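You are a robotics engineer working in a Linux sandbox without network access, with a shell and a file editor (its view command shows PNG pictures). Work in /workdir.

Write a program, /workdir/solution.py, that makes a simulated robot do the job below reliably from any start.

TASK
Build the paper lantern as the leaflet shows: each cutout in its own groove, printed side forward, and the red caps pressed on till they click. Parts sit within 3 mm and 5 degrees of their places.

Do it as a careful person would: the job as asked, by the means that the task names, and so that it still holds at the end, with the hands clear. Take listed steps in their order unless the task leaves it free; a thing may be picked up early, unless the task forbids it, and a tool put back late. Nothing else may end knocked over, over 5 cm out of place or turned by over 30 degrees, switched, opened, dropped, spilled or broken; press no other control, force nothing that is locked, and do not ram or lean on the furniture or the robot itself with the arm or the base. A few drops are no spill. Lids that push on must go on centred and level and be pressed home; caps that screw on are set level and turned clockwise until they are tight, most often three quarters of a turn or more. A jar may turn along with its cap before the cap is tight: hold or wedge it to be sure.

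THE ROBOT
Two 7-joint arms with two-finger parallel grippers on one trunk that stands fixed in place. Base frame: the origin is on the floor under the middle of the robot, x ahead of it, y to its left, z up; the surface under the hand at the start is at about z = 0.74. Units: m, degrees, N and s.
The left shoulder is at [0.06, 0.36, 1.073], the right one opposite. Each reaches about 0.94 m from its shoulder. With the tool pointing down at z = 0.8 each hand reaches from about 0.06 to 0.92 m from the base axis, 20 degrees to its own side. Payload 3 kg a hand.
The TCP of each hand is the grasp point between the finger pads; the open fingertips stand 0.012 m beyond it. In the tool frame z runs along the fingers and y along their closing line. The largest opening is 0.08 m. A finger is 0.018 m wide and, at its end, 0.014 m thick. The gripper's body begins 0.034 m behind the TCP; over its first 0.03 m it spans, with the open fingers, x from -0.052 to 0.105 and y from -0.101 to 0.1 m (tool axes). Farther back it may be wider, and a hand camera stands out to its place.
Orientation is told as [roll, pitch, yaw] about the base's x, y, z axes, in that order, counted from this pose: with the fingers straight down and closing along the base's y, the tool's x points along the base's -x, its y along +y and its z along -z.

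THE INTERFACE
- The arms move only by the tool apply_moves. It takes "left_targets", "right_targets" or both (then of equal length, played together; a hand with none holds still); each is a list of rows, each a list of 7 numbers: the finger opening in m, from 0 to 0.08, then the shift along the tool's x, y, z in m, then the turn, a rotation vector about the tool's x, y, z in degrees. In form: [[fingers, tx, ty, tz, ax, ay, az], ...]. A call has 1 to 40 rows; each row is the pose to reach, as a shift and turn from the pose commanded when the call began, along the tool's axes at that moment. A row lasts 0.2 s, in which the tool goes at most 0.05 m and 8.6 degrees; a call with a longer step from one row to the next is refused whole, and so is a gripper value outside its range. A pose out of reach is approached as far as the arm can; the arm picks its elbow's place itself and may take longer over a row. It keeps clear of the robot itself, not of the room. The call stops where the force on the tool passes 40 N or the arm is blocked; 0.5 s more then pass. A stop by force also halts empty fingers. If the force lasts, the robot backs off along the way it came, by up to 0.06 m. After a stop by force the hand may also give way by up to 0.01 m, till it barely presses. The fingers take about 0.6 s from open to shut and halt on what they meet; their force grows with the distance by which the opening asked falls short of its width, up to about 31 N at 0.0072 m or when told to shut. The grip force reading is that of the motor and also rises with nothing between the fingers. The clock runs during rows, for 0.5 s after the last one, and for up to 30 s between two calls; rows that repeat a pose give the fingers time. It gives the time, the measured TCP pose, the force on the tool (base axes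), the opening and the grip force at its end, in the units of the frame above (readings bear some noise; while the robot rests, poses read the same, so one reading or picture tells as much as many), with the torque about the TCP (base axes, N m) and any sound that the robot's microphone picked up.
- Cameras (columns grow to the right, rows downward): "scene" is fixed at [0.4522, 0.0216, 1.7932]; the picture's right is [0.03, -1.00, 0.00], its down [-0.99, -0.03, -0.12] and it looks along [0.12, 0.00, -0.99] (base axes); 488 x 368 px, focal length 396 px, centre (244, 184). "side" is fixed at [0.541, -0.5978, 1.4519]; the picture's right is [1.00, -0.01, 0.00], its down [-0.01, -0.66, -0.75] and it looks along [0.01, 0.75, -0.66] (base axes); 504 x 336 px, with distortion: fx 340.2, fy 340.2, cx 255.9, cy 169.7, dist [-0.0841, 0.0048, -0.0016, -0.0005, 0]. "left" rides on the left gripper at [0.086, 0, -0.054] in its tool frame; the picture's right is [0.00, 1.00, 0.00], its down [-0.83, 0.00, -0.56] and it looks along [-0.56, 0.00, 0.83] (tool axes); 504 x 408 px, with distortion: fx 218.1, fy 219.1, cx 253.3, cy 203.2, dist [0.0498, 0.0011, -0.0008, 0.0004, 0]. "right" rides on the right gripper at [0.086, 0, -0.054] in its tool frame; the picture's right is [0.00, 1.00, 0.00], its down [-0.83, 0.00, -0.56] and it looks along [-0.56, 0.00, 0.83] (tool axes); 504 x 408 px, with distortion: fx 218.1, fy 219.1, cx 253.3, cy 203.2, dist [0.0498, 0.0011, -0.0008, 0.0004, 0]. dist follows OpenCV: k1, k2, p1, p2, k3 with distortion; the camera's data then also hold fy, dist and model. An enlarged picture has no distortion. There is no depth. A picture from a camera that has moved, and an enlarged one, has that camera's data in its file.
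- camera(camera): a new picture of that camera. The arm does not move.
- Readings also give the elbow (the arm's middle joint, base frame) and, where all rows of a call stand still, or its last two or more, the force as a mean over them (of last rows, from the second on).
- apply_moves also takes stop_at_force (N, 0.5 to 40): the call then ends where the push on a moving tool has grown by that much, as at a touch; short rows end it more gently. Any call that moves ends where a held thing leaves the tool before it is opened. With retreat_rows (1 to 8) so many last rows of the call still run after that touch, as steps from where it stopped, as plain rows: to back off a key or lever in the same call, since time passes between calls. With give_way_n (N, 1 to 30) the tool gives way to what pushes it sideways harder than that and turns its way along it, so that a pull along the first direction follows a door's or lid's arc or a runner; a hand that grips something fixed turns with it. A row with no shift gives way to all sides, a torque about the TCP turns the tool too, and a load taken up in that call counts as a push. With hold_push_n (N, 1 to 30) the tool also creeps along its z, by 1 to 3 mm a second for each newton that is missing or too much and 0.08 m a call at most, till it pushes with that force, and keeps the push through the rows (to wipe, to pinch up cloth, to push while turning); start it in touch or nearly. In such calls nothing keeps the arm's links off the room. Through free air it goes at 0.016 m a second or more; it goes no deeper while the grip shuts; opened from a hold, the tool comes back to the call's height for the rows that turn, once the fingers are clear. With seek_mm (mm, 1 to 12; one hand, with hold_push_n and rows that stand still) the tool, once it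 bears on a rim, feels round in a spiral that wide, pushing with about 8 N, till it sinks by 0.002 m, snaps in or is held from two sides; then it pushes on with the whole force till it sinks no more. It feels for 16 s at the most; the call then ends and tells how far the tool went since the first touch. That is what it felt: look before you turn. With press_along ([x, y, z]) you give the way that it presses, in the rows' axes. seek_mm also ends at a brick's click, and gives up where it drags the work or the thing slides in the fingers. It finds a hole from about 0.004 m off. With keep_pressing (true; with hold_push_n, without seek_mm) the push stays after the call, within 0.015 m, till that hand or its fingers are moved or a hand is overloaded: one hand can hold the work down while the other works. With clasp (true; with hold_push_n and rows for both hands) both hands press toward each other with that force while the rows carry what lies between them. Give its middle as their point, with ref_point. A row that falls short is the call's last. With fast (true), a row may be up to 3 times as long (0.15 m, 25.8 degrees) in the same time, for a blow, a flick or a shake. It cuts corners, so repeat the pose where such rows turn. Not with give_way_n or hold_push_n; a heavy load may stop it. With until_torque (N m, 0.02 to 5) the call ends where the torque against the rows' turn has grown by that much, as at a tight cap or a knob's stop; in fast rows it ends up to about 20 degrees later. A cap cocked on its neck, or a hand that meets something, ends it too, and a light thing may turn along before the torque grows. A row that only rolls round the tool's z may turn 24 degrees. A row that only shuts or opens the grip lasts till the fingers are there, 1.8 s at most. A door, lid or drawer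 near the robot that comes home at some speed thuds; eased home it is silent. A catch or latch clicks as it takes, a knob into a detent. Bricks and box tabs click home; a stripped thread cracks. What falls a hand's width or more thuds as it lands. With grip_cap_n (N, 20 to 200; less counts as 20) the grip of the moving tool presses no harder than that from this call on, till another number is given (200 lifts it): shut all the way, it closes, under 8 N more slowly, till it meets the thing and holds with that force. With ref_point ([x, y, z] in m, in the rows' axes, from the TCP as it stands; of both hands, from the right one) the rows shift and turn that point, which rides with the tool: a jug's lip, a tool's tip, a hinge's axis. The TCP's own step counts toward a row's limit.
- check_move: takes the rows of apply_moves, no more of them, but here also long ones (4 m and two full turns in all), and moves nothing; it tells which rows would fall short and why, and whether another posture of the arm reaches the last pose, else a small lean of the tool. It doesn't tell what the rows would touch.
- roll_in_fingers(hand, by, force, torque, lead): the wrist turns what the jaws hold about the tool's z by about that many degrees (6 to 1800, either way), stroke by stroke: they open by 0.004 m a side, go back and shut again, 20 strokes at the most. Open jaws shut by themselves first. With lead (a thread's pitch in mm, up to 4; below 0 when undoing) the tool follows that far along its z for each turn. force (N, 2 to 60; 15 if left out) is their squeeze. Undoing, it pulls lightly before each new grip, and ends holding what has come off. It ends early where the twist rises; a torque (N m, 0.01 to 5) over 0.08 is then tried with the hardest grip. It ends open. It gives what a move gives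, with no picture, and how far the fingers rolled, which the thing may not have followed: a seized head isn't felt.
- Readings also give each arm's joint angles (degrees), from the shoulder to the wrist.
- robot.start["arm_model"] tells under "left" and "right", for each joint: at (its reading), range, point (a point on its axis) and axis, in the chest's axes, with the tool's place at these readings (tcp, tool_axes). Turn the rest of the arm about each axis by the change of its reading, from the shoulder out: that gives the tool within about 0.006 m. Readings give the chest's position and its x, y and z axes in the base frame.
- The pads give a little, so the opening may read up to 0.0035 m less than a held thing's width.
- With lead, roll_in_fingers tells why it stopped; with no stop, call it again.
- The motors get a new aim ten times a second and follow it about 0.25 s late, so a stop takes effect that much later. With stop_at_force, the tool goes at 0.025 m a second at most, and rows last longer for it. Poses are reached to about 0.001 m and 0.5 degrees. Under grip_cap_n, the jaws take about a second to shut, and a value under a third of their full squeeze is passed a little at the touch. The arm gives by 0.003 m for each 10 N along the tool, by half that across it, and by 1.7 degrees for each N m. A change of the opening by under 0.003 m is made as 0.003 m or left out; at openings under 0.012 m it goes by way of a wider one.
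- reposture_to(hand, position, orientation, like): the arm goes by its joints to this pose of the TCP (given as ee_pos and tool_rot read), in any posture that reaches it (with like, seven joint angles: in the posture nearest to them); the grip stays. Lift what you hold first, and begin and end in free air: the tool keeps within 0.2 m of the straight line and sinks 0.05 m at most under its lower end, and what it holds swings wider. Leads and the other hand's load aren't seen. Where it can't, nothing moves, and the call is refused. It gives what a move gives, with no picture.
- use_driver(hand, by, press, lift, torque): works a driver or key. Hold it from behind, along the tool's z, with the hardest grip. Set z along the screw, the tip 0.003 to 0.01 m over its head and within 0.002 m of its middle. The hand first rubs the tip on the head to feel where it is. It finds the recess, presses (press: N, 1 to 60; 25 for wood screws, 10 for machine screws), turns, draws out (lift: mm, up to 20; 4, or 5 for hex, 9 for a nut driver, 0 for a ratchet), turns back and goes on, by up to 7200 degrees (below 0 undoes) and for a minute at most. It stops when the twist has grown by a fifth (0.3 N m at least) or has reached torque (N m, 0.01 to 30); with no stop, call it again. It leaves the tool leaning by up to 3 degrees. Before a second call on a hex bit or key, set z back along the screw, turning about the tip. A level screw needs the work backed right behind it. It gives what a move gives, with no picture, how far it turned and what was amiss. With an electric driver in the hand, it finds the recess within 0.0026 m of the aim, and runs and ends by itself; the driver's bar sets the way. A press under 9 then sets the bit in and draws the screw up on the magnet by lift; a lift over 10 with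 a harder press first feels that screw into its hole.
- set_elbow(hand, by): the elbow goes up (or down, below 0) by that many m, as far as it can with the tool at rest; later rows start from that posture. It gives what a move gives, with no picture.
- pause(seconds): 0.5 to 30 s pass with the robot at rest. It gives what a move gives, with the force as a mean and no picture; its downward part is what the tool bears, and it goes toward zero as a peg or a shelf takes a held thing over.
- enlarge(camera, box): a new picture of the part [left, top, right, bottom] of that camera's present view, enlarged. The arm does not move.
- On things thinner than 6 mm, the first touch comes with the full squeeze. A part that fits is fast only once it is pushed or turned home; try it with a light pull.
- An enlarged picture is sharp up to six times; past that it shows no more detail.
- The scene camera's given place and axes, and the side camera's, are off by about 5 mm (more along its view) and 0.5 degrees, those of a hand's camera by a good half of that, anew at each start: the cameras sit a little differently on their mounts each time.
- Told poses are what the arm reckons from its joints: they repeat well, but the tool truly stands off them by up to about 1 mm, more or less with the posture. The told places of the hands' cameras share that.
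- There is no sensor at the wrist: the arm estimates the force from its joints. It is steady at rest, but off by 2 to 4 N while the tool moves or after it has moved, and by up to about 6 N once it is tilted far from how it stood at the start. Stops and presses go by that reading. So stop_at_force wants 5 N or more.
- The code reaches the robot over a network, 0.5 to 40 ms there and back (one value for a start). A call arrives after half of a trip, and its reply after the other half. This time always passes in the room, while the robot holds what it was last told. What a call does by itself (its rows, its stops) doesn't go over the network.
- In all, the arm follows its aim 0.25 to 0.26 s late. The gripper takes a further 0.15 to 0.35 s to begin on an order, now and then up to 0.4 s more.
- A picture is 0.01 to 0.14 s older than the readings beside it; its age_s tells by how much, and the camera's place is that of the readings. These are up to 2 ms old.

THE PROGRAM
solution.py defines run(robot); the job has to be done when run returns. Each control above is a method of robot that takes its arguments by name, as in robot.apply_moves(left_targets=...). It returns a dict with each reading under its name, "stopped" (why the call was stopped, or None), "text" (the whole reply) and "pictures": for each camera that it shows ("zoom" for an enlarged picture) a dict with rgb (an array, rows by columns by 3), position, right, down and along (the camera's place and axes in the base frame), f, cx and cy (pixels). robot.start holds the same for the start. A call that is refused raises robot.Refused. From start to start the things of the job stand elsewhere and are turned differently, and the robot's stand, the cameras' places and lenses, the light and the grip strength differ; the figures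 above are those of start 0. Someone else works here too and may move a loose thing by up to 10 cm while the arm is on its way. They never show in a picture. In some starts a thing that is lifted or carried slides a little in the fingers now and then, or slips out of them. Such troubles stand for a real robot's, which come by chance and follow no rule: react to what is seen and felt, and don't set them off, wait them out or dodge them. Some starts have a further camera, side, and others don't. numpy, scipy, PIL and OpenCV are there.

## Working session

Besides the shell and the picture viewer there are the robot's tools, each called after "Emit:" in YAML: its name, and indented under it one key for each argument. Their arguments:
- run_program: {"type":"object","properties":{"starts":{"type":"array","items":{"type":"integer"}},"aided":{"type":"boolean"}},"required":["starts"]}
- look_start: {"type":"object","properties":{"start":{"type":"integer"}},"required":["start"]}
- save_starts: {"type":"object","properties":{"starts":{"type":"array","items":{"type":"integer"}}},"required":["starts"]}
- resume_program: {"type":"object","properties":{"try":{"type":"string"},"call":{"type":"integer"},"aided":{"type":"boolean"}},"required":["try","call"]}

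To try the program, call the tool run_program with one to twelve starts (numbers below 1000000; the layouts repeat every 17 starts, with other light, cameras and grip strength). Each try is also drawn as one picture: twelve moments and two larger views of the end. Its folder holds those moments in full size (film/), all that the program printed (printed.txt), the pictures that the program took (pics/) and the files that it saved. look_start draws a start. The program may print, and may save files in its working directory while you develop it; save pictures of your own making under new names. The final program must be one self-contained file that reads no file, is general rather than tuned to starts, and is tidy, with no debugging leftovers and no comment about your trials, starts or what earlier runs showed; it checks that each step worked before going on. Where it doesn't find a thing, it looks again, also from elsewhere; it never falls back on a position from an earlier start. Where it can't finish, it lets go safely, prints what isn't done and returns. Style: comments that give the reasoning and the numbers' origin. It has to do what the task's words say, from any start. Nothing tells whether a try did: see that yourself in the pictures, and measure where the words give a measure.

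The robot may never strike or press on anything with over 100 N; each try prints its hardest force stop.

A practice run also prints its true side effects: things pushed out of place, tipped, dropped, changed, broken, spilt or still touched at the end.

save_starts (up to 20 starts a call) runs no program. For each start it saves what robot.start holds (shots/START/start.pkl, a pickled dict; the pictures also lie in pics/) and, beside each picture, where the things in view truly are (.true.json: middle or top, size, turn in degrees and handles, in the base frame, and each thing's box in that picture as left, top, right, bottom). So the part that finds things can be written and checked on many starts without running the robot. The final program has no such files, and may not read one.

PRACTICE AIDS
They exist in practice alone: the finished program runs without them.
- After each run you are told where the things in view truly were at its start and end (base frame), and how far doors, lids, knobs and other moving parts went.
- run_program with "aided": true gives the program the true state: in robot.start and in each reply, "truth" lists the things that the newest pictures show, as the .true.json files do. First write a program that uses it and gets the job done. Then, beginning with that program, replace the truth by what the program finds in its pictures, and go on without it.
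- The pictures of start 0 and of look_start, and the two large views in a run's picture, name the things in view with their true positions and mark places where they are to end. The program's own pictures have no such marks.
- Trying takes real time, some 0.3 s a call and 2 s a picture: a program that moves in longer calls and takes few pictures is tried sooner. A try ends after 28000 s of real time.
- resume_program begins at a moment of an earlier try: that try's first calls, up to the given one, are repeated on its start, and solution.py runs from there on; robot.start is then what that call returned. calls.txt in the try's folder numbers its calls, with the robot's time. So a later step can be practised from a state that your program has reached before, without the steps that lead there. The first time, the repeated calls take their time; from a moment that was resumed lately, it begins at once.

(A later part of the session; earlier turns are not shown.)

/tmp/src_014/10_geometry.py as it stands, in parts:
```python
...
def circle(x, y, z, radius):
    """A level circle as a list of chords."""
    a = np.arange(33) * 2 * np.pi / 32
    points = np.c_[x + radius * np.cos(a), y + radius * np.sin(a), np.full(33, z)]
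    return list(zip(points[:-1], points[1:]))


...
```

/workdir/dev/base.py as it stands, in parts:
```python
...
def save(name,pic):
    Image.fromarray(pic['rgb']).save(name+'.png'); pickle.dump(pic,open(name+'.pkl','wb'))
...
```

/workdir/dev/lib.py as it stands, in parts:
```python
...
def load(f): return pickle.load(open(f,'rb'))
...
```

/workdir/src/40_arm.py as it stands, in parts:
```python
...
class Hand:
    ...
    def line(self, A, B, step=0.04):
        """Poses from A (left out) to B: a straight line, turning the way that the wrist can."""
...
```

Emit:
run_program:
  starts: [2,5,7,8,9,10,11,12,13,14,15,16]

```text
start 2: the program ran to its end; ended at 486 s after 298 calls; force stops 0; side effects: none; picture: runs/016_start2/film.png
truly, at the start (base frame, m): lantern frame middle [0.543, 0.064, 0.815], turned 92.0 degrees; gate cutout middle [0.735, -0.2, 0.806], turned -90.0 degrees; fir cutout middle [0.695, 0.24, 0.806], turned -90.0 degrees; village cutout middle [0.775, -0.2, 0.806], turned -90.0 degrees; forest cutout middle [0.775, 0.24, 0.806], turned -90.0 degrees; mountain cutout middle [0.695, -0.2, 0.806], turned -90.0 degrees; star cutout middle [0.737, 0.24, 0.806], turned -90.0 degrees; diffuser sheet middle [0.815, 0.24, 0.806], turned -90.0 degrees; roof frame middle [0.532, 0.287, 0.763], turned -3.0 degrees; battery tealight middle [0.41, -0.123, 0.759], turned -51.0 degrees; battery tealight middle [0.395, -0.23, 0.759], turned 116.0 degrees; pin cap middle [0.578, -0.151, 0.758], turned 81.0 degrees; pin cap middle [0.659, -0.327, 0.758], turned -2.0 degrees; card stand middle [0.755, 0.24, 0.764], turned -90.0 degrees; card stand middle [0.735, -0.2, 0.764], turned -90.0 degrees; project board middle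 [0.69, 0.02, 0.744], turned -90.0 degrees
truly, at the end (base frame, m): lantern frame middle [0.543, 0.064, 0.815], turned 92.0 degrees; gate cutout middle [0.378, 0.017, 0.741], turned 105.0 degrees; fir cutout middle [0.602, 0.066, 0.814], turned 92.0 degrees; village cutout middle [0.587, 0.065, 0.814], turned 92.0 degrees; forest cutout middle [0.572, 0.066, 0.814], turned 92.0 degrees; mountain cutout middle [0.557, 0.064, 0.814], turned 92.0 degrees; star cutout middle [0.542, 0.064, 0.814], turned 92.0 degrees; diffuser sheet middle [0.527, 0.063, 0.814], turned 92.0 degrees; roof frame middle [0.532, 0.287, 0.763], turned -3.0 degrees; battery tealight middle [0.482, 0.104, 0.781], turned -39.0 degrees; battery tealight middle [0.486, 0.021, 0.781], turned 178.0 degrees; pin cap middle [0.578, -0.151, 0.758], turned 81.0 degrees; pin cap middle [0.659, -0.327, 0.758], turned -2.0 degrees
Trying again, since the left hand was stopped on its way.
Trying again, since the left hand was stopped on its way.
Trying again, since the left hand was stopped on its way.
Trying again, since the left hand was stopped on its way.
Trying again, since the left hand was stopped on its way.
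Trying again, since the left hand was stopped on its way.
Trying again, since the left hand was stopped on its way.
Trying again, since the left hand was stopped on its way.
Trying again, since the left hand was stopped on its way.
Trying again, since the left hand was stopped on its way.
Stopping, since the gate slipped out of the fingers. Not in place: gate, roof, cap, cap.

start 5: the program ran to its end; ended at 520 s after 333 calls; force stops 0; side effects: none; picture: runs/016_start5/film.png
truly, at the start (base frame, m): lantern frame middle [0.593, 0.017, 0.815], turned 162.0 degrees; gate cutout middle [0.735, -0.2, 0.806], turned -90.0 degrees; fir cutout middle [0.695, 0.24, 0.806], turned -90.0 degrees; village cutout middle [0.775, -0.2, 0.806], turned -90.0 degrees; forest cutout middle [0.775, 0.24, 0.806], turned -90.0 degrees; mountain cutout middle [0.695, -0.2, 0.806], turned -90.0 degrees; star cutout middle [0.737, 0.24, 0.806], turned -90.0 degrees; diffuser sheet middle [0.815, 0.24, 0.806], turned -90.0 degrees; roof frame middle [0.509, 0.23, 0.762], turned -17.0 degrees; battery tealight middle [0.52, -0.26, 0.765], turned 8.0 degrees; battery tealight middle [0.532, -0.144, 0.767], turned 101.0 degrees; pin cap middle [0.531, -0.308, 0.758], turned -2.0 degrees; pin cap middle [0.653, -0.158, 0.758], turned -112.0 degrees; card stand middle [0.755, 0.24, 0.764], turned -90.0 degrees; card stand middle [0.735, -0.2, 0.764], turned -90.0 degrees; project board middle [0.69, 0.02, 0.744], turned -90.0 degrees
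truly, at the end (base frame, m): lantern frame middle [0.594, 0.017, 0.815], turned 162.0 degrees; gate cutout middle [0.616, 0.088, 0.814], turned 162.0 degrees; fir cutout middle [0.613, 0.073, 0.814], turned 162.0 degrees; village cutout middle [0.608, 0.059, 0.814], turned 162.0 degrees; forest cutout middle [0.602, 0.045, 0.814], turned 161.0 degrees; mountain cutout middle [0.598, 0.031, 0.814], turned 162.0 degrees; star cutout middle [0.594, 0.017, 0.814], turned 162.0 degrees; diffuser sheet middle [0.589, 0.002, 0.814], turned 162.0 degrees; roof frame middle [0.604, 0.045, 0.882], turned -18.0 degrees; battery tealight middle [0.614, -0.053, 0.781], turned -52.0 degrees; battery tealight middle [0.535, -0.026, 0.781], turned 93.0 degrees; pin cap middle [0.524, 0.071, 0.883], turned 40.0 degrees; pin cap middle [0.682, 0.019, 0.883], turned -127.0 degrees
Trying again, since the cap isn't where it was.
The lantern is built.

start 7: the program ran to its end; ended at 373 s after 205 calls; force stops 0; side effects: none; picture: runs/016_start7/film.png
truly, at the start (base frame, m): lantern frame middle [0.568, 0.041, 0.815], turned 13.0 degrees; gate cutout middle [0.735, -0.2, 0.806], turned -90.0 degrees; fir cutout middle [0.695, 0.24, 0.806], turned -90.0 degrees; village cutout middle [0.775, -0.2, 0.806], turned -90.0 degrees; forest cutout middle [0.775, 0.24, 0.806], turned -90.0 degrees; mountain cutout middle [0.695, -0.2, 0.806], turned -90.0 degrees; star cutout middle [0.737, 0.24, 0.806], turned -90.0 degrees; diffuser sheet middle [0.815, 0.24, 0.806], turned -90.0 degrees; roof frame middle [0.55, 0.32, 0.763], turned -34.0 degrees; battery tealight middle [0.596, -0.211, 0.767], turned 110.0 degrees; battery tealight middle [0.516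, -0.196, 0.764], turned -102.0 degrees; pin cap middle [0.611, -0.317, 0.758], turned 144.0 degrees; pin cap middle [0.654, -0.26, 0.758], turned -129.0 degrees; card stand middle [0.735, -0.2, 0.764], turned -90.0 degrees; card stand middle [0.755, 0.24, 0.764], turned -90.0 degrees; project board middle [0.69, 0.02, 0.744], turned -90.0 degrees
truly, at the end (base frame, m): lantern frame middle [0.568, 0.041, 0.815], turned 13.0 degrees; gate cutout middle [0.735, -0.2, 0.806], turned -90.0 degrees; fir cutout middle [0.694, 0.24, 0.806], turned -90.0 degrees; village cutout middle [0.775, -0.2, 0.806], turned -90.0 degrees; forest cutout middle [0.774, 0.24, 0.806], turned -90.0 degrees; mountain cutout middle [0.695, -0.2, 0.806], turned -90.0 degrees; star cutout middle [0.737, 0.24, 0.806], turned -90.0 degrees; diffuser sheet middle [0.565, 0.057, 0.814], turned 13.0 degrees; roof frame middle [0.55, 0.32, 0.763], turned -34.0 degrees; battery tealight middle [0.514, 0.09, 0.781], turned 93.0 degrees; battery tealight middle [0.596, 0.108, 0.781], turned 138.0 degrees; pin cap middle [0.611, -0.317, 0.758], turned 144.0 degrees; pin cap middle [0.654, -0.26, 0.758], turned -129.0 degrees
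Trying again, since something is in the way at the tealight.
Trying again, since the tealight caught 5 mm short of its seat.
Trying again, since the tealight caught 4 mm short of its seat.
Trying again, since the star caught 4 mm short of its seat.
Trying again, since the left hand can't bring the star to its place.
Trying again, since the left hand can't bring the star to its place.
Trying again, since the left hand can't bring the star to its place.
Trying again, since the left hand can't bring the star to its place.
Trying again, since the left hand can't bring the star to its place.
Trying again, since the left hand can't bring the star to its place.
Stopping, since the left hand can't bring the star to its place. Not in place: star, mountain, forest, village, fir, gate, roof, cap, cap.

start 8: the program ran to its end; ended at 562 s after 356 calls; force stops 0; side effects: none; picture: runs/016_start8/film.png
truly, at the start (base frame, m): lantern frame middle [0.642, 0.12, 0.815], turned -90.0 degrees; gate cutout middle [0.735, -0.1, 0.806], turned -90.0 degrees; fir cutout middle [0.695, 0.34, 0.806], turned -90.0 degrees; village cutout middle [0.775, -0.1, 0.806], turned -90.0 degrees; forest cutout middle [0.775, 0.34, 0.806], turned -90.0 degrees; mountain cutout middle [0.695, -0.1, 0.806], turned -90.0 degrees; star cutout middle [0.737, 0.34, 0.806], turned -90.0 degrees; diffuser sheet middle [0.815, 0.34, 0.806], turned -90.0 degrees; roof frame middle [0.507, 0.363, 0.762], turned -15.0 degrees; battery tealight middle [0.59, -0.213, 0.767], turned 59.0 degrees; battery tealight middle [0.457, -0.003, 0.759], turned 157.0 degrees; pin cap middle [0.463, -0.063, 0.75], turned -67.0 degrees; pin cap middle [0.708, -0.227, 0.758], turned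 -160.0 degrees; project board middle [0.69, 0.12, 0.744], turned -90.0 degrees; card stand middle [0.735, -0.1, 0.764], turned -90.0 degrees; card stand middle [0.755, 0.34, 0.764], turned -90.0 degrees
truly, at the end (base frame, m): lantern frame middle [0.642, 0.12, 0.815], turned -90.0 degrees; gate cutout middle [0.568, 0.12, 0.814], turned -90.0 degrees; fir cutout middle [0.584, 0.12, 0.814], turned -90.0 degrees; village cutout middle [0.598, 0.12, 0.814], turned -90.0 degrees; forest cutout middle [0.613, 0.12, 0.814], turned -90.0 degrees; mountain cutout middle [0.628, 0.12, 0.814], turned -90.0 degrees; star cutout middle [0.643, 0.121, 0.814], turned -90.0 degrees; diffuser sheet middle [0.658, 0.12, 0.814], turned -90.0 degrees; roof frame middle [0.613, 0.12, 0.882], turned -90.0 degrees; battery tealight middle [0.701, 0.077, 0.781], turned 69.0 degrees; battery tealight middle [0.702, 0.162, 0.781], turned -173.0 degrees; pin cap middle [0.613, 0.203, 0.883], turned -36.0 degrees; pin cap middle [0.613, 0.037, 0.883], turned -64.0 degrees; napkin middle [0.393, -0.619, 0.761], its own corners [[0.404, -0.574, 0.74], [0.447, -0.665, 0.747], [0.327, -0.732, 0.74], [0.28, -0.566, 0.74]], 35% lying open
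Trying again, since the cap isn't where it was.
The lantern is built.

start 9: the program crashed; ended at 344 s after 185 calls; force stops 0; side effects: none; picture: runs/016_start9/film.png
truly, at the start (base frame, m): lantern frame middle [0.595, 0.12, 0.815], turned -19.0 degrees; gate cutout middle [0.735, -0.1, 0.806], turned -90.0 degrees; fir cutout middle [0.695, 0.34, 0.806], turned -90.0 degrees; village cutout middle [0.775, -0.1, 0.806], turned -90.0 degrees; forest cutout middle [0.775, 0.34, 0.806], turned -90.0 degrees; mountain cutout middle [0.695, -0.1, 0.806], turned -90.0 degrees; star cutout middle [0.737, 0.34, 0.806], turned -90.0 degrees; diffuser sheet middle [0.815, 0.34, 0.806], turned -90.0 degrees; roof frame middle [0.502, 0.377, 0.761], turned -75.0 degrees; battery tealight middle [0.573, -0.029, 0.767], turned 112.0 degrees; battery tealight middle [0.392, -0.001, 0.759], turned 44.0 degrees; pin cap middle [0.442, -0.101, 0.75], turned 163.0 degrees; pin cap middle [0.676, -0.2, 0.758], turned -173.0 degrees; card stand middle [0.735, -0.1, 0.764], turned -90.0 degrees; card stand middle [0.755, 0.34, 0.764], turned -90.0 degrees; project board middle [0.69, 0.12, 0.744], turned -90.0 degrees
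truly, at the end (base frame, m): lantern frame middle [0.595, 0.12, 0.815], turned -19.0 degrees; gate cutout middle [0.735, -0.1, 0.806], turned -90.0 degrees; fir cutout middle [0.695, 0.34, 0.806], turned -90.0 degrees; village cutout middle [0.775, -0.1, 0.806], turned -90.0 degrees; forest cutout middle [0.775, 0.34, 0.806], turned -90.0 degrees; mountain cutout middle [0.695, -0.1, 0.806], turned -90.0 degrees; star cutout middle [0.737, 0.34, 0.806], turned -90.0 degrees; diffuser sheet middle [0.815, 0.34, 0.806], turned -90.0 degrees; roof frame middle [0.502, 0.377, 0.761], turned -75.0 degrees; battery tealight middle [0.553, 0.011, 0.766], turned 152.0 degrees; battery tealight middle [0.575, 0.19, 0.781], turned 34.0 degrees; pin cap middle [0.442, -0.101, 0.75], turned 163.0 degrees; pin cap middle [0.676, -0.2, 0.758], turned -173.0 degrees; project board middle [0.69, 0.12, 0.744], turned -90.0 degrees; card stand middle [0.755, 0.34, 0.764], turned -90.0 degrees; card stand middle [0.735, -0.1, 0.764], turned -90.0 degrees
Trying again, since the tealight slipped out of the fingers.
Trying again, since not found: tealight.
Traceback (most recent call last):
  File "solution.py", line 1655, in run
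    try: _run2(robot)
         ~~~~~^^^^^^^
  File "solution.py", line 1632, in run
    _run(_Spy(robot))
    ~~~~^^^^^^^^^^^^^
  File "solution.py", line 1566, in run
    Builder(robot).build()
    ~~~~~~~~~~~~~~~~~~~~^^
  File "solution.py", line 1545, in build
    self.install(*steps[0])
    ~~~~~~~~~~~~^^^^^^^^^^^
  File "solution.py", line 1529, in install
    self.take(self.plan([p for p in bench.parts if p.name == name and p.seat is None], seats))
              ~~~~~~~~~^^^^^^^^^^^^^^^^^^^^^^^^^^^^^^^^^^^^^^^^^^^^^^^^^^^^^^^^^^^^^^^^^^^^^^
  File "solution.py", line 1617, in g
    t = _tm.process_time(); r = f(self, *a, **k)
                                ~^^^^^^^^^^^^^^^
  File "solution.py", line 1312, in plan
    raise Trouble(f"neither hand can bring the {parts[0].name} to its place")
                                                ~~~~~^^^
IndexError: list index out of range

start 10: the program ran to its end; ended at 583 s after 369 calls; force stops 0; side effects: none; picture: runs/016_start10/film.png
truly, at the start (base frame, m): lantern frame middle [0.692, 0.12, 0.815], turned -90.0 degrees; gate cutout middle [0.785, -0.1, 0.806], turned -90.0 degrees; fir cutout middle [0.745, 0.34, 0.806], turned -90.0 degrees; village cutout middle [0.825, -0.1, 0.806], turned -90.0 degrees; forest cutout middle [0.825, 0.34, 0.806], turned -90.0 degrees; mountain cutout middle [0.745, -0.1, 0.806], turned -90.0 degrees; star cutout middle [0.787, 0.34, 0.806], turned -90.0 degrees; diffuser sheet middle [0.865, 0.34, 0.806], turned -90.0 degrees; roof frame middle [0.566, 0.349, 0.762], turned -154.0 degrees; battery tealight middle [0.472, -0.048, 0.759], turned -124.0 degrees; battery tealight middle [0.64, -0.069, 0.767], turned 146.0 degrees; pin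 cap middle [0.476, -0.182, 0.75], turned -9.0 degrees; pin cap middle [0.736, -0.268, 0.758], turned -101.0 degrees; card stand middle [0.805, 0.34, 0.764], turned -90.0 degrees; project board middle [0.74, 0.12, 0.744], turned -90.0 degrees
truly, at the end (base frame, m): lantern frame middle [0.692, 0.12, 0.815], turned -90.0 degrees; gate cutout middle [0.618, 0.12, 0.814], turned -90.0 degrees; fir cutout middle [0.633, 0.121, 0.814], turned -90.0 degrees; village cutout middle [0.648, 0.12, 0.814], turned -90.0 degrees; forest cutout middle [0.663, 0.12, 0.814], turned -90.0 degrees; mountain cutout middle [0.678, 0.12, 0.814], turned -90.0 degrees; star cutout middle [0.693, 0.12, 0.814], turned -90.0 degrees; diffuser sheet middle [0.708, 0.121, 0.814], turned -90.0 degrees; roof frame middle [0.664, 0.119, 0.882], turned -90.0 degrees; battery tealight middle [0.752, 0.078, 0.781], turned -63.0 degrees; battery tealight middle [0.752, 0.162, 0.781], turned -144.0 degrees; pin cap middle [0.663, 0.203, 0.883], turned 39.0 degrees; pin cap middle [0.663, 0.037, 0.883], turned -71.0 degrees; napkin middle [0.443, -0.619, 0.761], its own corners [[0.453, -0.575, 0.74], [0.496, -0.665, 0.747], [0.377, -0.732, 0.74], [0.33, -0.566, 0.74]], 35% lying open
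Trying again, since something is in the way above the cap.
Trying again, since the left hand was stopped on its way.
Trying again, since the left hand was stopped on its way.
Trying again, since the left hand was stopped on its way.
Trying again, since the left hand was stopped on its way.
Trying again, since the left hand was stopped on its way.
Trying again, since the cap isn't where it was.
The lantern is built.

start 11: the program ran to its end; ended at 549 s after 350 calls; force stops 0; side effects: none; picture: runs/016_start11/film.png
truly, at the start (base frame, m): lantern frame middle [0.545, 0.254, 0.815], turned 103.0 degrees; gate cutout middle [0.742, -0.05, 0.806], turned -90.0 degrees; fir cutout middle [0.703, 0.39, 0.806], turned -90.0 degrees; village cutout middle [0.782, -0.05, 0.806], turned -90.0 degrees; forest cutout middle [0.783, 0.39, 0.806], turned -90.0 degrees; mountain cutout middle [0.702, -0.05, 0.806], turned -90.0 degrees; star cutout middle [0.745, 0.39, 0.806], turned -90.0 degrees; diffuser sheet middle [0.823, 0.39, 0.806], turned -90.0 degrees; roof frame middle [0.56, 0.459, 0.763], turned 15.0 degrees; battery tealight middle [0.59, 0.052, 0.767], turned 167.0 degrees; battery tealight middle [0.561, -0.018, 0.767], turned 10.0 degrees; pin cap middle [0.561, -0.067, 0.758], turned 12.0 degrees; pin cap middle [0.746, -0.151, 0.758], turned 21.0 degrees; napkin middle [0.393, -0.569, 0.761], its own corners [[0.404, -0.524, 0.74], [0.447, -0.615, 0.747], [0.327, -0.682, 0.74], [0.28, -0.516, 0.74]], 35% lying open; napkin middle [0.608, -0.582, 0.763], its own corners [[0.628, -0.554, 0.742], [0.66, -0.623, 0.76], [0.683, -0.635, 0.786], [0.515, -0.648, 0.74]], 27% lying open; card stand middle [0.763, 0.39, 0.764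], turned -90.0 degrees
truly, at the end (base frame, m): lantern frame middle [0.546, 0.255, 0.815], turned 103.0 degrees; gate cutout middle [0.617, 0.272, 0.814], turned 103.0 degrees; fir cutout middle [0.603, 0.268, 0.814], turned 103.0 degrees; village cutout middle [0.588, 0.265, 0.814], turned 103.0 degrees; forest cutout middle [0.574, 0.262, 0.814], turned 103.0 degrees; mountain cutout middle [0.559, 0.258, 0.814], turned 103.0 degrees; star cutout middle [0.544, 0.254, 0.814], turned 103.0 degrees; diffuser sheet middle [0.531, 0.251, 0.814], turned 103.0 degrees; roof frame middle [0.574, 0.262, 0.882], turned 103.0 degrees; battery tealight middle [0.48, 0.283, 0.781], turned 70.0 degrees; battery tealight middle [0.497, 0.201, 0.781], turned 33.0 degrees; pin cap middle [0.555, 0.342, 0.883], turned 54.0 degrees; pin cap middle [0.593, 0.18, 0.883], turned 44.0 degrees; napkin middle [0.393, -0.569, 0.761], its own corners [[0.404, -0.524, 0.74], [0.447, -0.615, 0.747], [0.327, -0.682, 0.74], [0.28, -0.516, 0.74]], 35% lying open
The lantern is built.

start 12: the program ran to its end; ended at 182 s after 100 calls; force stops 0; side effects: none; picture: runs/016_start12/film.png
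truly, at the start (base frame, m): lantern frame middle [0.642, 0.17, 0.815], turned -90.0 degrees; gate cutout middle [0.735, -0.05, 0.806], turned -90.0 degrees; fir cutout middle [0.695, 0.39, 0.806], turned -90.0 degrees; village cutout middle [0.775, -0.05, 0.806], turned -90.0 degrees; forest cutout middle [0.775, 0.39, 0.806], turned -90.0 degrees; mountain cutout middle [0.695, -0.05, 0.806], turned -90.0 degrees; star cutout middle [0.737, 0.39, 0.806], turned -90.0 degrees; diffuser sheet middle [0.815, 0.39, 0.806], turned -90.0 degrees; roof frame middle [0.552, 0.435, 0.763], turned -105.0 degrees; battery tealight middle [0.62, -0.004, 0.767], turned -54.0 degrees; battery tealight middle [0.539, -0.052, 0.767], turned 58.0 degrees; pin cap middle [0.444, -0.027, 0.75], turned -49.0 degrees; pin cap middle [0.696, -0.189, 0.758], turned -145.0 degrees; card stand middle [0.735, -0.05, 0.764], turned -90.0 degrees; card stand middle [0.755, 0.39, 0.764], turned -90.0 degrees; project board middle [0.69, 0.17, 0.744], turned -90.0 degrees
truly, at the end (base frame, m): lantern frame middle [0.642, 0.17, 0.815], turned -90.0 degrees; gate cutout middle [0.735, -0.05, 0.806], turned -90.0 degrees; fir cutout middle [0.695, 0.39, 0.806], turned -90.0 degrees; village cutout middle [0.775, -0.05, 0.806], turned -90.0 degrees; forest cutout middle [0.775, 0.39, 0.806], turned -90.0 degrees; mountain cutout middle [0.695, -0.05, 0.806], turned -90.0 degrees; star cutout middle [0.737, 0.39, 0.806], turned -90.0 degrees; diffuser sheet middle [0.815, 0.39, 0.806], turned -90.0 degrees; roof frame middle [0.552, 0.435, 0.763], turned -105.0 degrees; battery tealight middle [0.62, -0.004, 0.767], turned -54.0 degrees; battery tealight middle [0.701, 0.212, 0.781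], turned 83.0 degrees; pin cap middle [0.444, -0.027, 0.75], turned -49.0 degrees; pin cap middle [0.696, -0.189, 0.758], turned -145.0 degrees; napkin middle [0.393, -0.569, 0.761], its own corners [[0.404, -0.524, 0.74], [0.447, -0.615, 0.747], [0.327, -0.682, 0.74], [0.28, -0.516, 0.74]], 35% lying open
Trying again, since the tealight slipped out of the fingers.
Trying again, since neither hand can bring the tealight to its place.
Trying again, since neither hand can bring the tealight to its place.
Trying again, since neither hand can bring the tealight to its place.
Trying again, since neither hand can bring the tealight to its place.
Trying again, since neither hand can bring the tealight to its place.
Trying again, since neither hand can bring the tealight to its place.
Trying again, since neither hand can bring the tealight to its place.
Stopping, since neither hand can bring the tealight to its place. Not in place: tealight, diffuser, star, mountain, forest, village, fir, gate, roof, cap, cap.

start 13: the program ran to its end; ended at 567 s after 354 calls; force stops 0; side effects: none; picture: runs/016_start13/film.png
truly, at the start (base frame, m): lantern frame middle [0.596, 0.118, 0.815], turned 167.0 degrees; gate cutout middle [0.785, -0.15, 0.806], turned -90.0 degrees; fir cutout middle [0.745, 0.29, 0.806], turned -90.0 degrees; village cutout middle [0.825, -0.15, 0.806], turned -90.0 degrees; forest cutout middle [0.825, 0.29, 0.806], turned -90.0 degrees; mountain cutout middle [0.745, -0.15, 0.806], turned -90.0 degrees; star cutout middle [0.787, 0.29, 0.806], turned -90.0 degrees; diffuser sheet middle [0.865, 0.29, 0.806], turned -90.0 degrees; roof frame middle [0.563, 0.349, 0.762], turned 136.0 degrees; battery tealight middle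 [0.515, -0.152, 0.759], turned -104.0 degrees; battery tealight middle [0.611, -0.268, 0.767], turned -17.0 degrees; pin cap middle [0.609, -0.07, 0.758], turned -9.0 degrees; pin cap middle [0.796, -0.294, 0.758], turned 148.0 degrees; project board middle [0.74, 0.07, 0.744], turned -90.0 degrees; card stand middle [0.805, 0.29, 0.764], turned -90.0 degrees; card stand middle [0.785, -0.15, 0.764], turned -90.0 degrees
truly, at the end (base frame, m): lantern frame middle [0.596, 0.118, 0.815], turned 167.0 degrees; gate cutout middle [0.612, 0.19, 0.814], turned 167.0 degrees; fir cutout middle [0.609, 0.176, 0.814], turned 167.0 degrees; village cutout middle [0.605, 0.161, 0.814], turned 167.0 degrees; forest cutout middle [0.603, 0.146, 0.814], turned 167.0 degrees; mountain cutout middle [0.598, 0.132, 0.814], turned 167.0 degrees; star cutout middle [0.596, 0.117, 0.814], turned 167.0 degrees; diffuser sheet middle [0.592, 0.103, 0.814], turned 167.0 degrees; roof frame middle [0.601, 0.147, 0.882], turned -13.0 degrees; battery tealight middle [0.541, 0.069, 0.781], turned -107.0 degrees; battery tealight middle [0.624, 0.052, 0.781], turned -38.0 degrees; pin cap middle [0.683, 0.128, 0.883], turned 8.0 degrees; pin cap middle [0.521, 0.165, 0.883], turned -165.0 degrees
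Trying again, since the tealight isn't where it was.
Trying again, since the star caught 88 mm short of its seat.
The lantern is built.

start 14: the program ran to its end; ended at 515 s after 340 calls; force stops 0; side effects: none; picture: runs/016_start14/film.png
truly, at the start (base frame, m): lantern frame middle [0.642, 0.068, 0.815], turned -89.0 degrees; gate cutout middle [0.737, -0.151, 0.806], turned -89.0 degrees; fir cutout middle [0.692, 0.288, 0.806], turned -89.0 degrees; village cutout middle [0.777, -0.151, 0.806], turned -89.0 degrees; forest cutout middle [0.772, 0.289, 0.806], turned -89.0 degrees; mountain cutout middle [0.697, -0.152, 0.806], turned -89.0 degrees; star cutout middle [0.734, 0.289, 0.806], turned -89.0 degrees; diffuser sheet middle [0.812, 0.289, 0.806], turned -89.0 degrees; roof frame middle [0.519, 0.303, 0.762], turned -175.0 degrees; battery tealight middle [0.559, -0.086, 0.767], turned -83.0 degrees; battery tealight middle [0.454, -0.172, 0.759], turned 151.0 degrees; pin cap middle [0.536, -0.171, 0.758], turned -111.0 degrees; pin cap middle [0.692, -0.301, 0.758], turned -95.0 degrees; card stand middle [0.752, 0.289, 0.764], turned -89.0 degrees; project board middle [0.69, 0.068, 0.744], turned -89.0 degrees; card stand middle [0.737, -0.151, 0.764], turned -89.0 degrees
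truly, at the end (base frame, m): lantern frame middle [0.642, 0.068, 0.815], turned -89.0 degrees; gate cutout middle [0.568, 0.066, 0.814], turned -90.0 degrees; fir cutout middle [0.583, 0.067, 0.814], turned -89.0 degrees; village cutout middle [0.598, 0.067, 0.814], turned -89.0 degrees; forest cutout middle [0.613, 0.066, 0.814], turned -89.0 degrees; mountain cutout middle [0.628, 0.067, 0.814], turned -90.0 degrees; star cutout middle [0.643, 0.068, 0.814], turned -89.0 degrees; diffuser sheet middle [0.658, 0.068, 0.814], turned -89.0 degrees; roof frame middle [0.613, 0.067, 0.882], turned 91.0 degrees; battery tealight middle [0.702, 0.026, 0.781], turned 158.0 degrees; battery tealight middle [0.7, 0.11, 0.781], turned -178.0 degrees; pin cap middle [0.614, -0.016, 0.883], turned -102.0 degrees; pin cap middle [0.612, 0.15, 0.883], turned -56.0 degrees; napkin middle [0.393, -0.669, 0.761], its own corners [[0.403, -0.625, 0.74], [0.446, -0.715, 0.747], [0.327, -0.782, 0.74], [0.28, -0.616, 0.74]], 35% lying open
The lantern is built.

start 15: the program ran to its end; ended at 505 s after 362 calls; force stops 0; side effects: none; picture: runs/016_start15/film.png
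truly, at the start (base frame, m): lantern frame middle [0.642, 0.12, 0.815], turned -90.0 degrees; gate cutout middle [0.735, -0.1, 0.806], turned -90.0 degrees; fir cutout middle [0.695, 0.34, 0.806], turned -90.0 degrees; village cutout middle [0.775, -0.1, 0.806], turned -90.0 degrees; forest cutout middle [0.775, 0.34, 0.806], turned -90.0 degrees; mountain cutout middle [0.695, -0.1, 0.806], turned -90.0 degrees; star cutout middle [0.737, 0.34, 0.806], turned -90.0 degrees; diffuser sheet middle [0.815, 0.34, 0.806], turned -90.0 degrees; roof frame middle [0.546, 0.39, 0.763], turned -116.0 degrees; battery tealight middle [0.607, -0.09, 0.767], turned -102.0 degrees; battery tealight middle [0.516, -0.167, 0.764], turned 28.0 degrees; pin cap middle [0.517, -0.098, 0.75], turned 105.0 degrees; pin cap middle [0.727, -0.213, 0.758], turned 143.0 degrees; card stand middle [0.735, -0.1, 0.764], turned -90.0 degrees; card stand middle [0.755, 0.34, 0.764], turned -90.0 degrees; project board middle [0.69, 0.12, 0.744], turned -90.0 degrees
truly, at the end (base frame, m): lantern frame middle [0.642, 0.12, 0.815], turned -90.0 degrees; gate cutout middle [0.568, 0.12, 0.814], turned -90.0 degrees; fir cutout middle [0.583, 0.121, 0.814], turned -90.0 degrees; village cutout middle [0.598, 0.12, 0.814], turned -90.0 degrees; forest cutout middle [0.613, 0.12, 0.814], turned -90.0 degrees; mountain cutout middle [0.628, 0.121, 0.814], turned -90.0 degrees; star cutout middle [0.643, 0.119, 0.814], turned -90.0 degrees; diffuser sheet middle [0.658, 0.121, 0.814], turned -90.0 degrees; roof frame middle [0.613, 0.12, 0.882], turned -90.0 degrees; battery tealight middle [0.702, 0.162, 0.781], turned -142.0 degrees; battery tealight middle [0.701, 0.078, 0.781], turned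 109.0 degrees; pin cap middle [0.613, 0.203, 0.883], turned 6.0 degrees; pin cap middle [0.613, 0.037, 0.883], turned 162.0 degrees; napkin middle [0.393, -0.619, 0.761], its own corners [[0.404, -0.574, 0.74], [0.447, -0.665, 0.747], [0.327, -0.732, 0.74], [0.28, -0.566, 0.74]], 35% lying open
Trying again, since the tealight caught 6 mm short of its seat.
The lantern is built.

start 16: the program ran to its end; ended at 241 s after 142 calls; force stops 0; side effects: none; picture: runs/016_start16/film.png
truly, at the start (base frame, m): lantern frame middle [0.579, 0.107, 0.815], turned -86.0 degrees; gate cutout middle [0.735, -0.1, 0.806], turned -90.0 degrees; fir cutout middle [0.695, 0.34, 0.806], turned -90.0 degrees; village cutout middle [0.775, -0.1, 0.806], turned -90.0 degrees; forest cutout middle [0.775, 0.34, 0.806], turned -90.0 degrees; mountain cutout middle [0.695, -0.1, 0.806], turned -90.0 degrees; star cutout middle [0.737, 0.34, 0.806], turned -90.0 degrees; diffuser sheet middle [0.815, 0.34, 0.806], turned -90.0 degrees; roof frame middle [0.547, 0.341, 0.763], turned 118.0 degrees; battery tealight middle [0.534, -0.08, 0.767], turned -97.0 degrees; battery tealight middle [0.467, -0.205, 0.759], turned -82.0 degrees; pin cap middle [0.548, -0.034, 0.758], turned 32.0 degrees; pin cap middle [0.652, -0.233, 0.758], turned -149.0 degrees; project board middle [0.69, 0.12, 0.744], turned -90.0 degrees; card stand middle [0.755, 0.34, 0.764], turned -90.0 degrees; card stand middle [0.735, -0.1, 0.764], turned -90.0 degrees
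truly, at the end (base frame, m): lantern frame middle [0.579, 0.107, 0.815], turned -86.0 degrees; gate cutout middle [0.735, -0.1, 0.806], turned -90.0 degrees; fir cutout middle [0.695, 0.34, 0.806], turned -90.0 degrees; village cutout middle [0.775, -0.1, 0.806], turned -90.0 degrees; forest cutout middle [0.775, 0.34, 0.806], turned -90.0 degrees; mountain cutout middle [0.695, -0.1, 0.806], turned -90.0 degrees; star cutout middle [0.58, 0.106, 0.814], turned -86.0 degrees; diffuser sheet middle [0.595, 0.108, 0.814], turned -86.0 degrees; roof frame middle [0.547, 0.341, 0.763], turned 118.0 degrees; battery tealight middle [0.641, 0.069, 0.781], turned 37.0 degrees; battery tealight middle [0.635, 0.152, 0.781], turned -48.0 degrees; pin cap middle [0.548, -0.034, 0.758], turned 32.0 degrees; pin cap middle [0.652, -0.233, 0.758], turned -149.0 degrees; napkin middle [0.393, -0.619, 0.761], its own corners [[0.403, -0.575, 0.74], [0.446, -0.665, 0.747], [0.327, -0.732, 0.74], [0.28, -0.566, 0.74]], 35% lying open
Trying again, since neither hand can bring the mountain to its place.
Trying again, since neither hand can bring the mountain to its place.
Trying again, since neither hand can bring the mountain to its place.
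Trying again, since neither hand can bring the mountain to its place.
Trying again, since neither hand can bring the mountain to its place.
Trying again, since neither hand can bring the mountain to its place.
Trying again, since neither hand can bring the mountain to its place.
Stopping, since neither hand can bring the mountain to its place. Not in place: mountain, forest, village, fir, gate, roof, cap, cap.
```

```bash
cd /workdir; cat > dev/ctx.sh <<'E'
#!/bin/bash
# ctx.sh RUN PATTERN before after [nth]
grep -m${5:-1} -B$3 -A$4 "$2" /workdir/runs/$1/log.txt | tail -$(($3+$4+1)) | sed 's/apply //; s/stop_at_force/sf/; s/   */ /g; s/stopped in row/row/' | cut -c1-${W:-175}
E
chmod +x dev/ctx.sh; dev/ctx.sh 016_start2 "on its way" 4 3; echo; dev/ctx.sh 016_start2 "slipped" 6 0; echo; dev/ctx.sh 016_start10 "in the way above" 4 6; echo; dev/ctx.sh 016_start12 "slipped" 5 1; grep -c "on its way" runs/016_start2/log.txt
```

```text
190 312.8 seated forest True [0.7 -0.3 0.2][0.1 0.0 0.2] cpu 0.5
190 312.8 plan village right cost 4.0 grasp [-15.0 0.0 101.0] lean 0 seat [0.0 -15.0 14.0] 0 cpu 0.1
190 312.8 take 
191 317.1 l 20 [14.0 -55.0 -404.4 -117.2] -> [435.9 261.1 1054.4] F [0.3 0.1 0.7] w 14.3 g 0 the left forearm leant on something, up to 46 N | stops so far: 1 | row 13 (left h
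191 317.1 TROUBLE the left hand was stopped on its way
191 317.1 plan village right cost 4.0 grasp [-15.0 0.0 101.0] lean 0 seat [0.0 -15.0 14.0] 0 cpu 0.1
191 317.1 take 
192 318.2 l 10 [14.0 164.5 -30.1 -48.9] -> [424.5 273.9 1059.5] F [-0.4 0.0 0.9] w 14.3 g 0 the left forearm leant on something, up to 44 N | stops so far: 2 | row 3 (left han

294 478.3 r 14 [0.0 105.8 202.2 -67.5] -> [418.4 -58.7 1080.3] F [-0.2 -0.4 -2.4] w 1.0 g 28 hardest press of base, trunk or arm so far: 36 N | stops so far: 9
295 479.6 l 17 [14.0 -90.0 -189.0 -45.4] -> [344.1 358.0 1109.9] F [0.3 -0.7 -0.7] w 14.3 g 0 the left forearm leant on something, up to 24 N | hardest press of base, trunk or
295 479.6 TROUBLE the left hand was stopped on its way
295 479.6 set_in right 
296 481.2 l 5 [14.0 23.0 26.8 5.4] -> [328.6 389.3 1103.4] F [0.3 0.2 -0.3] w 14.3 g 0 the left forearm leant on something, up to 6 N | hardest press of base, trunk or arm so 
297 482.8 r 14 [0.0 -198.4 112.0 67.6] -> [493.1 -17.9 1056.0] F [-0.5 -1.6 -0.1] w 0.0 g 20 hardest press of base, trunk or arm so far: 36 N | stops so far: 10 | row 5 (right
297 482.8 TROUBLE the gate slipped out of the fingers

295 457.3 take 
296 460.0 l 12 [30.0 -6.1 -354.9 127.3] -> [529.8 -84.4 964.0] F [-0.3 0.6 -0.7] w 30.0 g 0 left hand out of reach, approached as far as the arm can: row 7 (row 7: joint 1 at 
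297 460.0 fit [297] cap 1.00/38 moved [-0.2 -0.7 -1.2][-0.3 -0.5 -0.0] at [477.8 -183.8 738.0] -0.0 tilt 0.7
298 460.8 l 8 [30.0 -88.9 -73.2 169.4] {'sf': 8.0} -> [529.9 -84.4 963.2] F [-0.1 0.3 -0.9] w 30.0 g 0 left hand out of reach, approached as far as the arm can: row 1 (row 1: 
298 460.8 TROUBLE something is in the way above the cap
298 460.8 plan cap right cost 1.6 grasp [0.0 0.0 14.5] lean 0 seat [83.0 0.0 125.9] 170 cpu 0.1
298 460.8 take 
299 465.1 l 16 [30.0 508.4 -94.8 -131.7] -> [363.5 314.8 1079.3] F [-2.7 -0.4 -0.2] w 30.0 g 0 the left forearm leant on something, up to 47 N | hardest press of base, trunk o
299 465.1 TROUBLE the left hand was stopped on its way
299 465.1 plan cap right cost 1.6 grasp [0.0 0.0 14.5] lean 0 seat [83.0 0.0 125.9] 170 cpu 0.1
299 465.1 take 

 56 100.1 fit [54, 56] tealight 0.99/253 moved [-0.0 -0.0 -0.1][0.2 0.0 0.0] at [539.5 -52.6 748.1] 0.0 tilt 0.2
 57 101.0 l 1 [50.9 0.8 -0.2 14.7] -> [539.5 -52.1 794.0] F [0.8 0.4 0.1] w 51.0 g 0 
 58 102.9 l 3 [50.9 0.4 0.1 25.1] {'sf': 8.0} -> [540.5 -51.2 768.2] F [-0.9 -0.5 1.5] w 51.0 g 0 
 59 104.5 l 1 [0.0 0.0 0.0 0.0] -> [540.5 -51.1 768.2] F [-0.9 -0.5 1.5] w 35.6 g 28 
 60 106.0 l 7 [0.0 -0.9 0.3 -163.7] -> [540.7 -50.7 875.6] F [-0.6 0.0 -1.3] w 0.0 g 10 row 5 (left hand): the held thing left the tool
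 60 106.0 TROUBLE the tealight slipped out of the fingers
 60 106.0 find_again tealight
10
```

```bash
cd /workdir; python - <<'E'
import pickle,numpy as np
R=pickle.load(open('/workdir/runs/016_start2/rec.pkl','rb'))
for i in list(range(160,200)):
    n,kw,o=R[i]
    if n=='apply_moves' and 'left_targets' in kw: print(i,len(kw['left_targets']),o['left_ee_pos'],o['left_tool_rot'],o['left_joint angles'],o['left_elbow'])
print([l for l in R[191][2]['text'].splitlines() if 'leant' in l or 'row' in l or 'stops' in l])
print([l for l in R[297][2]['text'].splitlines() if 'leant' in l or 'row' in l or 'stops' in l])
m=R[0][2]['arm_model']['left']; print(m)
R=pickle.load(open('/workdir/runs/016_start10/rec.pkl','rb'))
for i in list(range(270,306)):
    n,kw,o=R[i]
    if n=='apply_moves' and 'left_targets' in kw: print(i,len(kw['left_targets']),o['left_ee_pos'],o['left_tool_rot'],o['left_joint angles'],o['left_elbow'])
print([l for l in R[296][2]['text'].splitlines() if 'leant' in l or 'row' in l or 'stops' in l])
E
grep -l "leant" runs/*/log.txt; grep -c "out of reach" runs/016*/log.txt
```

```text
169 15 [0.7749, 0.2243, 0.9423] [0.4, -0.1, 89.7] [-8.7, 42.8, 26.7, 78.8, -20.0, 63.5, 110.7] [0.3311, 0.364, 1.2549]
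171 4 [0.7752, 0.2254, 0.8943] [0.4, -0.1, 89.7] [-7.8, 46.1, 24.9, 80.2, -20.9, 58.7, 111.1] [0.3419, 0.364, 1.238]
173 1 [0.7749, 0.226, 0.8797] [-0.4, 0.1, 89.7] [-9.0, 47.3, 26.1, 81.2, -22.8, 56.4, 112.1] [0.345, 0.368, 1.2332]
174 3 [0.7744, 0.225, 0.8547] [0.1, 0.3, 89.2] [-8.4, 49.6, 25.3, 80.8, -23.0, 54.8, 111.7] [0.3511, 0.3669, 1.2211]
175 1 [0.7745, 0.225, 0.8547] [0.1, 0.3, 89.3] [-8.4, 49.6, 25.3, 80.8, -23.0, 54.8, 111.7] [0.3511, 0.3669, 1.2211]
176 7 [0.7756, 0.2252, 1.0132] [0.2, 0.3, 89.2] [-9.8, 39.3, 29.1, 74.6, -18.6, 70.9, 109.1] [0.319, 0.3641, 1.272]
177 20 [0.5978, 0.0992, 1.0135] [0.1, 0.2, -65.0] [-34.0, 25.9, 66.3, 110.9, -27.4, 61.1, -20.9] [0.2421, 0.3911, 1.343]
178 5 [0.5712, 0.0799, 1.0129] [-0.3, 0.0, -88.1] [-37.8, 27.4, 73.2, 113.9, -29.9, 61.5, -39.1] [0.2401, 0.4, 1.3431]
181 3 [0.5723, 0.0804, 0.9733] [-0.1, 0.2, -88.4] [-34.0, 30.0, 68.2, 115.7, -33.7, 57.3, -37.2] [0.256, 0.3999, 1.3309]
184 2 [0.5718, 0.0803, 0.9727] [-0.1, 0.2, -88.4] [-33.9, 30.0, 68.2, 115.8, -33.7, 57.3, -37.2] [0.2559, 0.399, 1.3308]
185 19 [0.571, 0.0806, 0.8786] [-0.1, 0.2, -88.4] [-25.8, 38.1, 57.2, 117.5, -43.6, 49.0, -31.3] [0.2969, 0.398, 1.2939]
186 1 [0.571, 0.0806, 0.8786] [-0.1, 0.2, -88.4] [-25.9, 38.1, 57.2, 117.5, -43.6, 49.0, -31.3] [0.2969, 0.398, 1.2939]
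187 2 [0.5709, 0.0808, 0.9242] [-0.1, 0.2, -88.4] [-29.6, 33.6, 62.3, 117.4, -38.3, 52.4, -34.4] [0.2759, 0.3989, 1.315]
188 10 [0.589, 0.0749, 0.9856] [0.1, 0.0, -148.2] [-36.7, 41.1, 75.6, 110.3, -44.3, 65.5, -91.6] [0.2871, 0.429, 1.2978]
191 20 [0.4359, 0.2611, 1.0544] [0.2, -0.1, -60.6] [-112.9, 40.8, 132.1, 146.9, -32.0, 66.6, -19.6] [0.0521, 0.5351, 1.348]
192 10 [0.4245, 0.2739, 1.0595] [0.4, 0.0, -54.7] [-116.2, 43.4, 134.4, 148.5, -32.3, 68.3, -14.5] [0.035, 0.5429, 1.3421]
193 9 [0.4212, 0.2766, 1.0598] [0.6, 0.3, -53.1] [-120.2, 42.0, 137.6, 149.2, -29.9, 67.4, -15.0] [0.0241, 0.5321, 1.349]
194 9 [0.3281, 0.3893, 1.1028] [0.1, -0.1, 0.0] [-136.4, 70.0, 143.9, 156.2, -33.8, 89.5, 29.8] [-0.105, 0.584, 1.2441]
['the left forearm leant on something, up to 46 N', 'stops so far: 1', 'stopped in row 13 (left hand): the arm was blocked; the commanded pose is now the measured one']
['stops so far: 10', 'stopped in row 5 (right hand): the held thing left the tool; the commanded pose is now the measured one']
{'at': [12.47, 5.14, 5.97, 105.28, -0.55, 69.63, 18.64], 'range': [[-164.0, 164.0], [-99.0, 99.0], [-164.0, 164.0], [6.0, 174.0], [-164.0, 164.0], [-33.0, 179.0], [-209.0, 119.0]], 'point': [[0.06, 0.36, 0.0], [0.06, 0.36, 0.0], [0.0877, 0.3539, 0.3147], [0.1656, 0.3279, 0.3074], [0.5342, 0.2046, 0.2509], [0.5342, 0.2046, 0.2509], [0.6176, 0.1765, 0.1438]], 'axis': [[0.0, 0.0, -1.0], [0.2158, 0.9764, 0.0], [-0.0876, 0.0194, -0.996], [0.3158, 0.9488, -0.0093], [-0.8883, 0.2991, 0.3485], [0.319, 0.9478, -0.0003], [0.0005, 0.0002, 1.0]], 'slides': [False, False, False, False, False, False, False], 'tcp': [0.6175, 0.1765, 0.0438], 'tool_axes': [[-1.0, -0.0006, 0.0005], [-0.0006, 1.0, -0.0002], [-0.0005, -0.0002, -1.0]]}
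275 11 [0.5656, 0.3493, 0.9266] [3.2, -1.4, -64.1] [112.9, -11.6, -112.6, 137.6, -18.6, 35.8, -49.5] [0.1671, 0.417, 1.376]
277 6 [0.5662, 0.3484, 0.806] [3.2, -1.4, -64.1] [134.6, -30.1, -138.8, 134.4, -47.4, 26.1, -29.2] [0.248, 0.4731, 1.3152]
279 1 [0.5664, 0.348, 0.7917] [3.8, -1.8, -64.1] [134.7, -33.0, -139.7, 133.5, -53.1, 25.1, -25.2] [0.2561, 0.482, 1.3039]
280 3 [0.5655, 0.3488, 0.7655] [3.6, -1.3, -64.0] [133.7, -38.8, -139.6, 131.0, -61.9, 26.8, -19.3] [0.269, 0.501, 1.2799]
281 1 [0.5654, 0.3489, 0.7656] [3.6, -1.3, -64.0] [133.7, -38.8, -139.6, 131.0, -61.8, 26.9, -19.3] [0.269, 0.5018, 1.28]
282 7 [0.5656, 0.3495, 0.9399] [3.6, -1.3, -64.0] [100.1, -17.6, -99.5, 136.7, -28.4, 39.9, -42.4] [0.159, 0.453, 1.37]
283 11 [0.6636, 0.1192, 0.9338] [-0.3, 0.1, 0.0] [153.6, -42.0, -122.8, 101.1, -40.1, 59.9, 45.5] [0.31, 0.4059, 1.2782]
286 3 [0.6635, 0.1205, 0.9072] [0.1, 0.5, 0.0] [154.1, -45.0, -123.6, 101.2, -43.4, 59.0, 47.1] [0.3199, 0.4099, 1.2639]
289 2 [0.6634, 0.1205, 0.9062] [0.1, 0.5, 0.0] [154.1, -45.2, -123.7, 101.2, -43.5, 58.9, 47.2] [0.3209, 0.41, 1.2629]
290 5 [0.6636, 0.12, 0.8852] [0.1, 0.4, -0.1] [154.4, -47.8, -124.0, 101.1, -46.4, 58.0, 48.6] [0.329, 0.4132, 1.251]
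291 1 [0.6635, 0.12, 0.8852] [0.1, 0.4, 0.0] [154.4, -47.8, -124.0, 101.1, -46.4, 57.9, 48.6] [0.329, 0.4132, 1.251]
292 2 [0.6634, 0.1203, 0.9233] [0.1, 0.4, 0.0] [152.3, -45.0, -120.8, 100.9, -43.9, 61.1, 47.5] [0.3171, 0.4149, 1.2671]
293 6 [0.6466, 0.1291, 1.0519] [0.0, 0.3, -29.4] [141.9, -38.4, -105.5, 98.9, -38.5, 73.8, 15.8] [0.2771, 0.429, 1.3071]
296 12 [0.5298, -0.0844, 0.964] [0.2, 0.9, -78.0] [163.8, -73.8, -89.8, 97.0, -74.1, 89.2, 2.7] [0.3739, 0.3653, 1.1612]
298 8 [0.5299, -0.0844, 0.9632] [0.3, 1.0, -77.9] [163.8, -73.8, -89.9, 97.1, -74.2, 89.1, 2.7] [0.3739, 0.3653, 1.1612]
299 16 [0.3635, 0.3148, 1.0793] [-0.5, -0.3, -12.8] [80.5, -83.2, -50.8, 152.1, -51.5, 100.3, 46.1] [0.0719, 0.674, 1.1623]
300 5 [0.3641, 0.3141, 1.0801] [-0.2, -0.1, -13.3] [81.5, -83.4, -50.8, 151.7, -51.6, 101.1, 46.2] [0.078, 0.6742, 1.1611]
301 5 [0.3624, 0.3154, 1.0817] [-0.4, 0.0, -12.8] [80.8, -83.4, -50.4, 151.8, -51.1, 101.1, 46.3] [0.074, 0.674, 1.1618]
302 5 [0.3573, 0.3237, 1.0839] [-0.2, -0.1, -11.4] [78.6, -83.7, -49.4, 152.5, -50.3, 101.3, 46.2] [0.0599, 0.6741, 1.1609]
303 4 [0.3571, 0.3233, 1.0839] [-0.2, -0.1, -11.5] [78.4, -83.3, -49.2, 152.5, -50.0, 101.0, 46.1] [0.0589, 0.6739, 1.163]
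304 4 [0.329, 0.3902, 1.1028] [-0.1, -0.3, -0.1] [61.2, -83.8, -43.2, 154.0, -44.3, 102.4, 43.1] [-0.0388, 0.657, 1.167]
['left hand out of reach, approached as far as the arm can: row 7 (row 7: joint 1 at its end (1 is at the shoulder); short by 0.006 m and 1.0 degrees)']
runs/016_start10/log.txt
runs/016_start2/log.txt
runs/016_start10/log.txt:2
runs/016_start11/log.txt:0
runs/016_start12/log.txt:0
runs/016_start13/log.txt:0
runs/016_start14/log.txt:0
runs/016_start15/log.txt:0
runs/016_start16/log.txt:0
runs/016_start2/log.txt:0
runs/016_start5/log.txt:0
runs/016_start7/log.txt:0
runs/016_start8/log.txt:0
runs/016_start9/log.txt:0
```

```bash
cd /workdir; cat > /tmp/t.py <<'E'
import pickle,numpy as np,glob
import matplotlib; 
E
python /tmp/t.py 2>&1 | tail -1; cat > /tmp/t.py <<'E'
import pickle,numpy as np,glob,cv2
D=[]
for d in sorted(glob.glob('/workdir/runs/016*')):
    R=pickle.load(open(d+'/rec.pkl','rb')); prev={s:R[0][2] for s in('left','right')}; ev=[]
    for i,(n,kw,o) in enumerate(R):
        if n!='apply_moves': continue
        s='left' if 'left_targets' in kw else 'right'; sg=1 if s=='left' else -1
        q=np.array(o[s+'_joint angles']); p=np.array(o[s+'_ee_pos'])*(1,sg,1); e=np.array(o[s+'_elbow'])*(1,sg,1)
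        q0=np.array(prev[s][s+'_joint angles']); p0=np.array(prev[s][s+'_ee_pos'])*(1,sg,1)
        if max(abs(q[[0,2]]))>100>=max(abs(q0[[0,2]])): ev.append(f"{i}{s[0]} {np.round(p0,2)}{q0[:3].astype(int)}->{np.round(p,2)}{q[:3].astype(int)}")
        D.append((*p,*e,*q)); prev[s]=o
    print(d[-7:],len(ev),*ev[:2],sep=' | ')
D=np.array(D); np.save('/tmp/D.npy',D)
im=np.full((600,1200,3),255,np.uint8)
for r in D:
    c=(0,0,255) if max(abs(r[[6,8]]))>100 else (0,0,0)
    cv2.circle(im,(int(300-(r[4]-.36)*800),int(350-(r[3]-.06)*800)),2,c,-1)
    cv2.circle(im,(int(900+r[6]*1.7),int(300-r[7]*3)),2,c,-1)
cv2.circle(im,(300,350),6,(255,0,0),2); cv2.line(im,(900,0),(900,600),(255,0,0)); cv2.line(im,(600,300),(1200,300),(255,0,0))
cv2.imwrite('/workdir/v/t.png',im)
E
python /tmp/t.py
```

```text
ModuleNotFoundError: No module named 'matplotlib'
start10 | 3 | 187l [0.33 0.39 1.1 ][ 30 -61 -28]->[0.83 0.35 0.95][ 152  -59 -129] | 274r [ 0.6  -0.11  0.98][ 75  45 -48]->[0.33 0.39 1.1 ][ 129   67 -146]
start11 | 0
start12 | 0
start13 | 2 | 266r [ 0.6  -0.19  1.01][ 69  57 -50]->[0.42 0.06 1.08][ 148   33 -117] | 280r [ 0.6  -0.19  0.92][ 72  62 -50]->[0.33 0.39 1.1 ][ 130   65 -147]
start14 | 1 | 77l [0.33 0.39 1.1 ][-37 -60  24]->[ 0.46 -0.17  0.93][-85 -40 131]
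start15 | 0
start16 | 0
_start2 | 2 | 191l [0.59 0.07 0.99][-36  41  75]->[0.44 0.26 1.05][-112   40  132] | 195r [0.33 0.39 1.1 ][-46 -64  30]->[0.78 0.18 0.94][-126  -64  111]
_start5 | 0
_start7 | 0
_start8 | 0
_start9 | 1 | 159r [0.33 0.39 1.1 ][-37 -59  24]->[0.39 0.   0.93][-59 -19 107]
```

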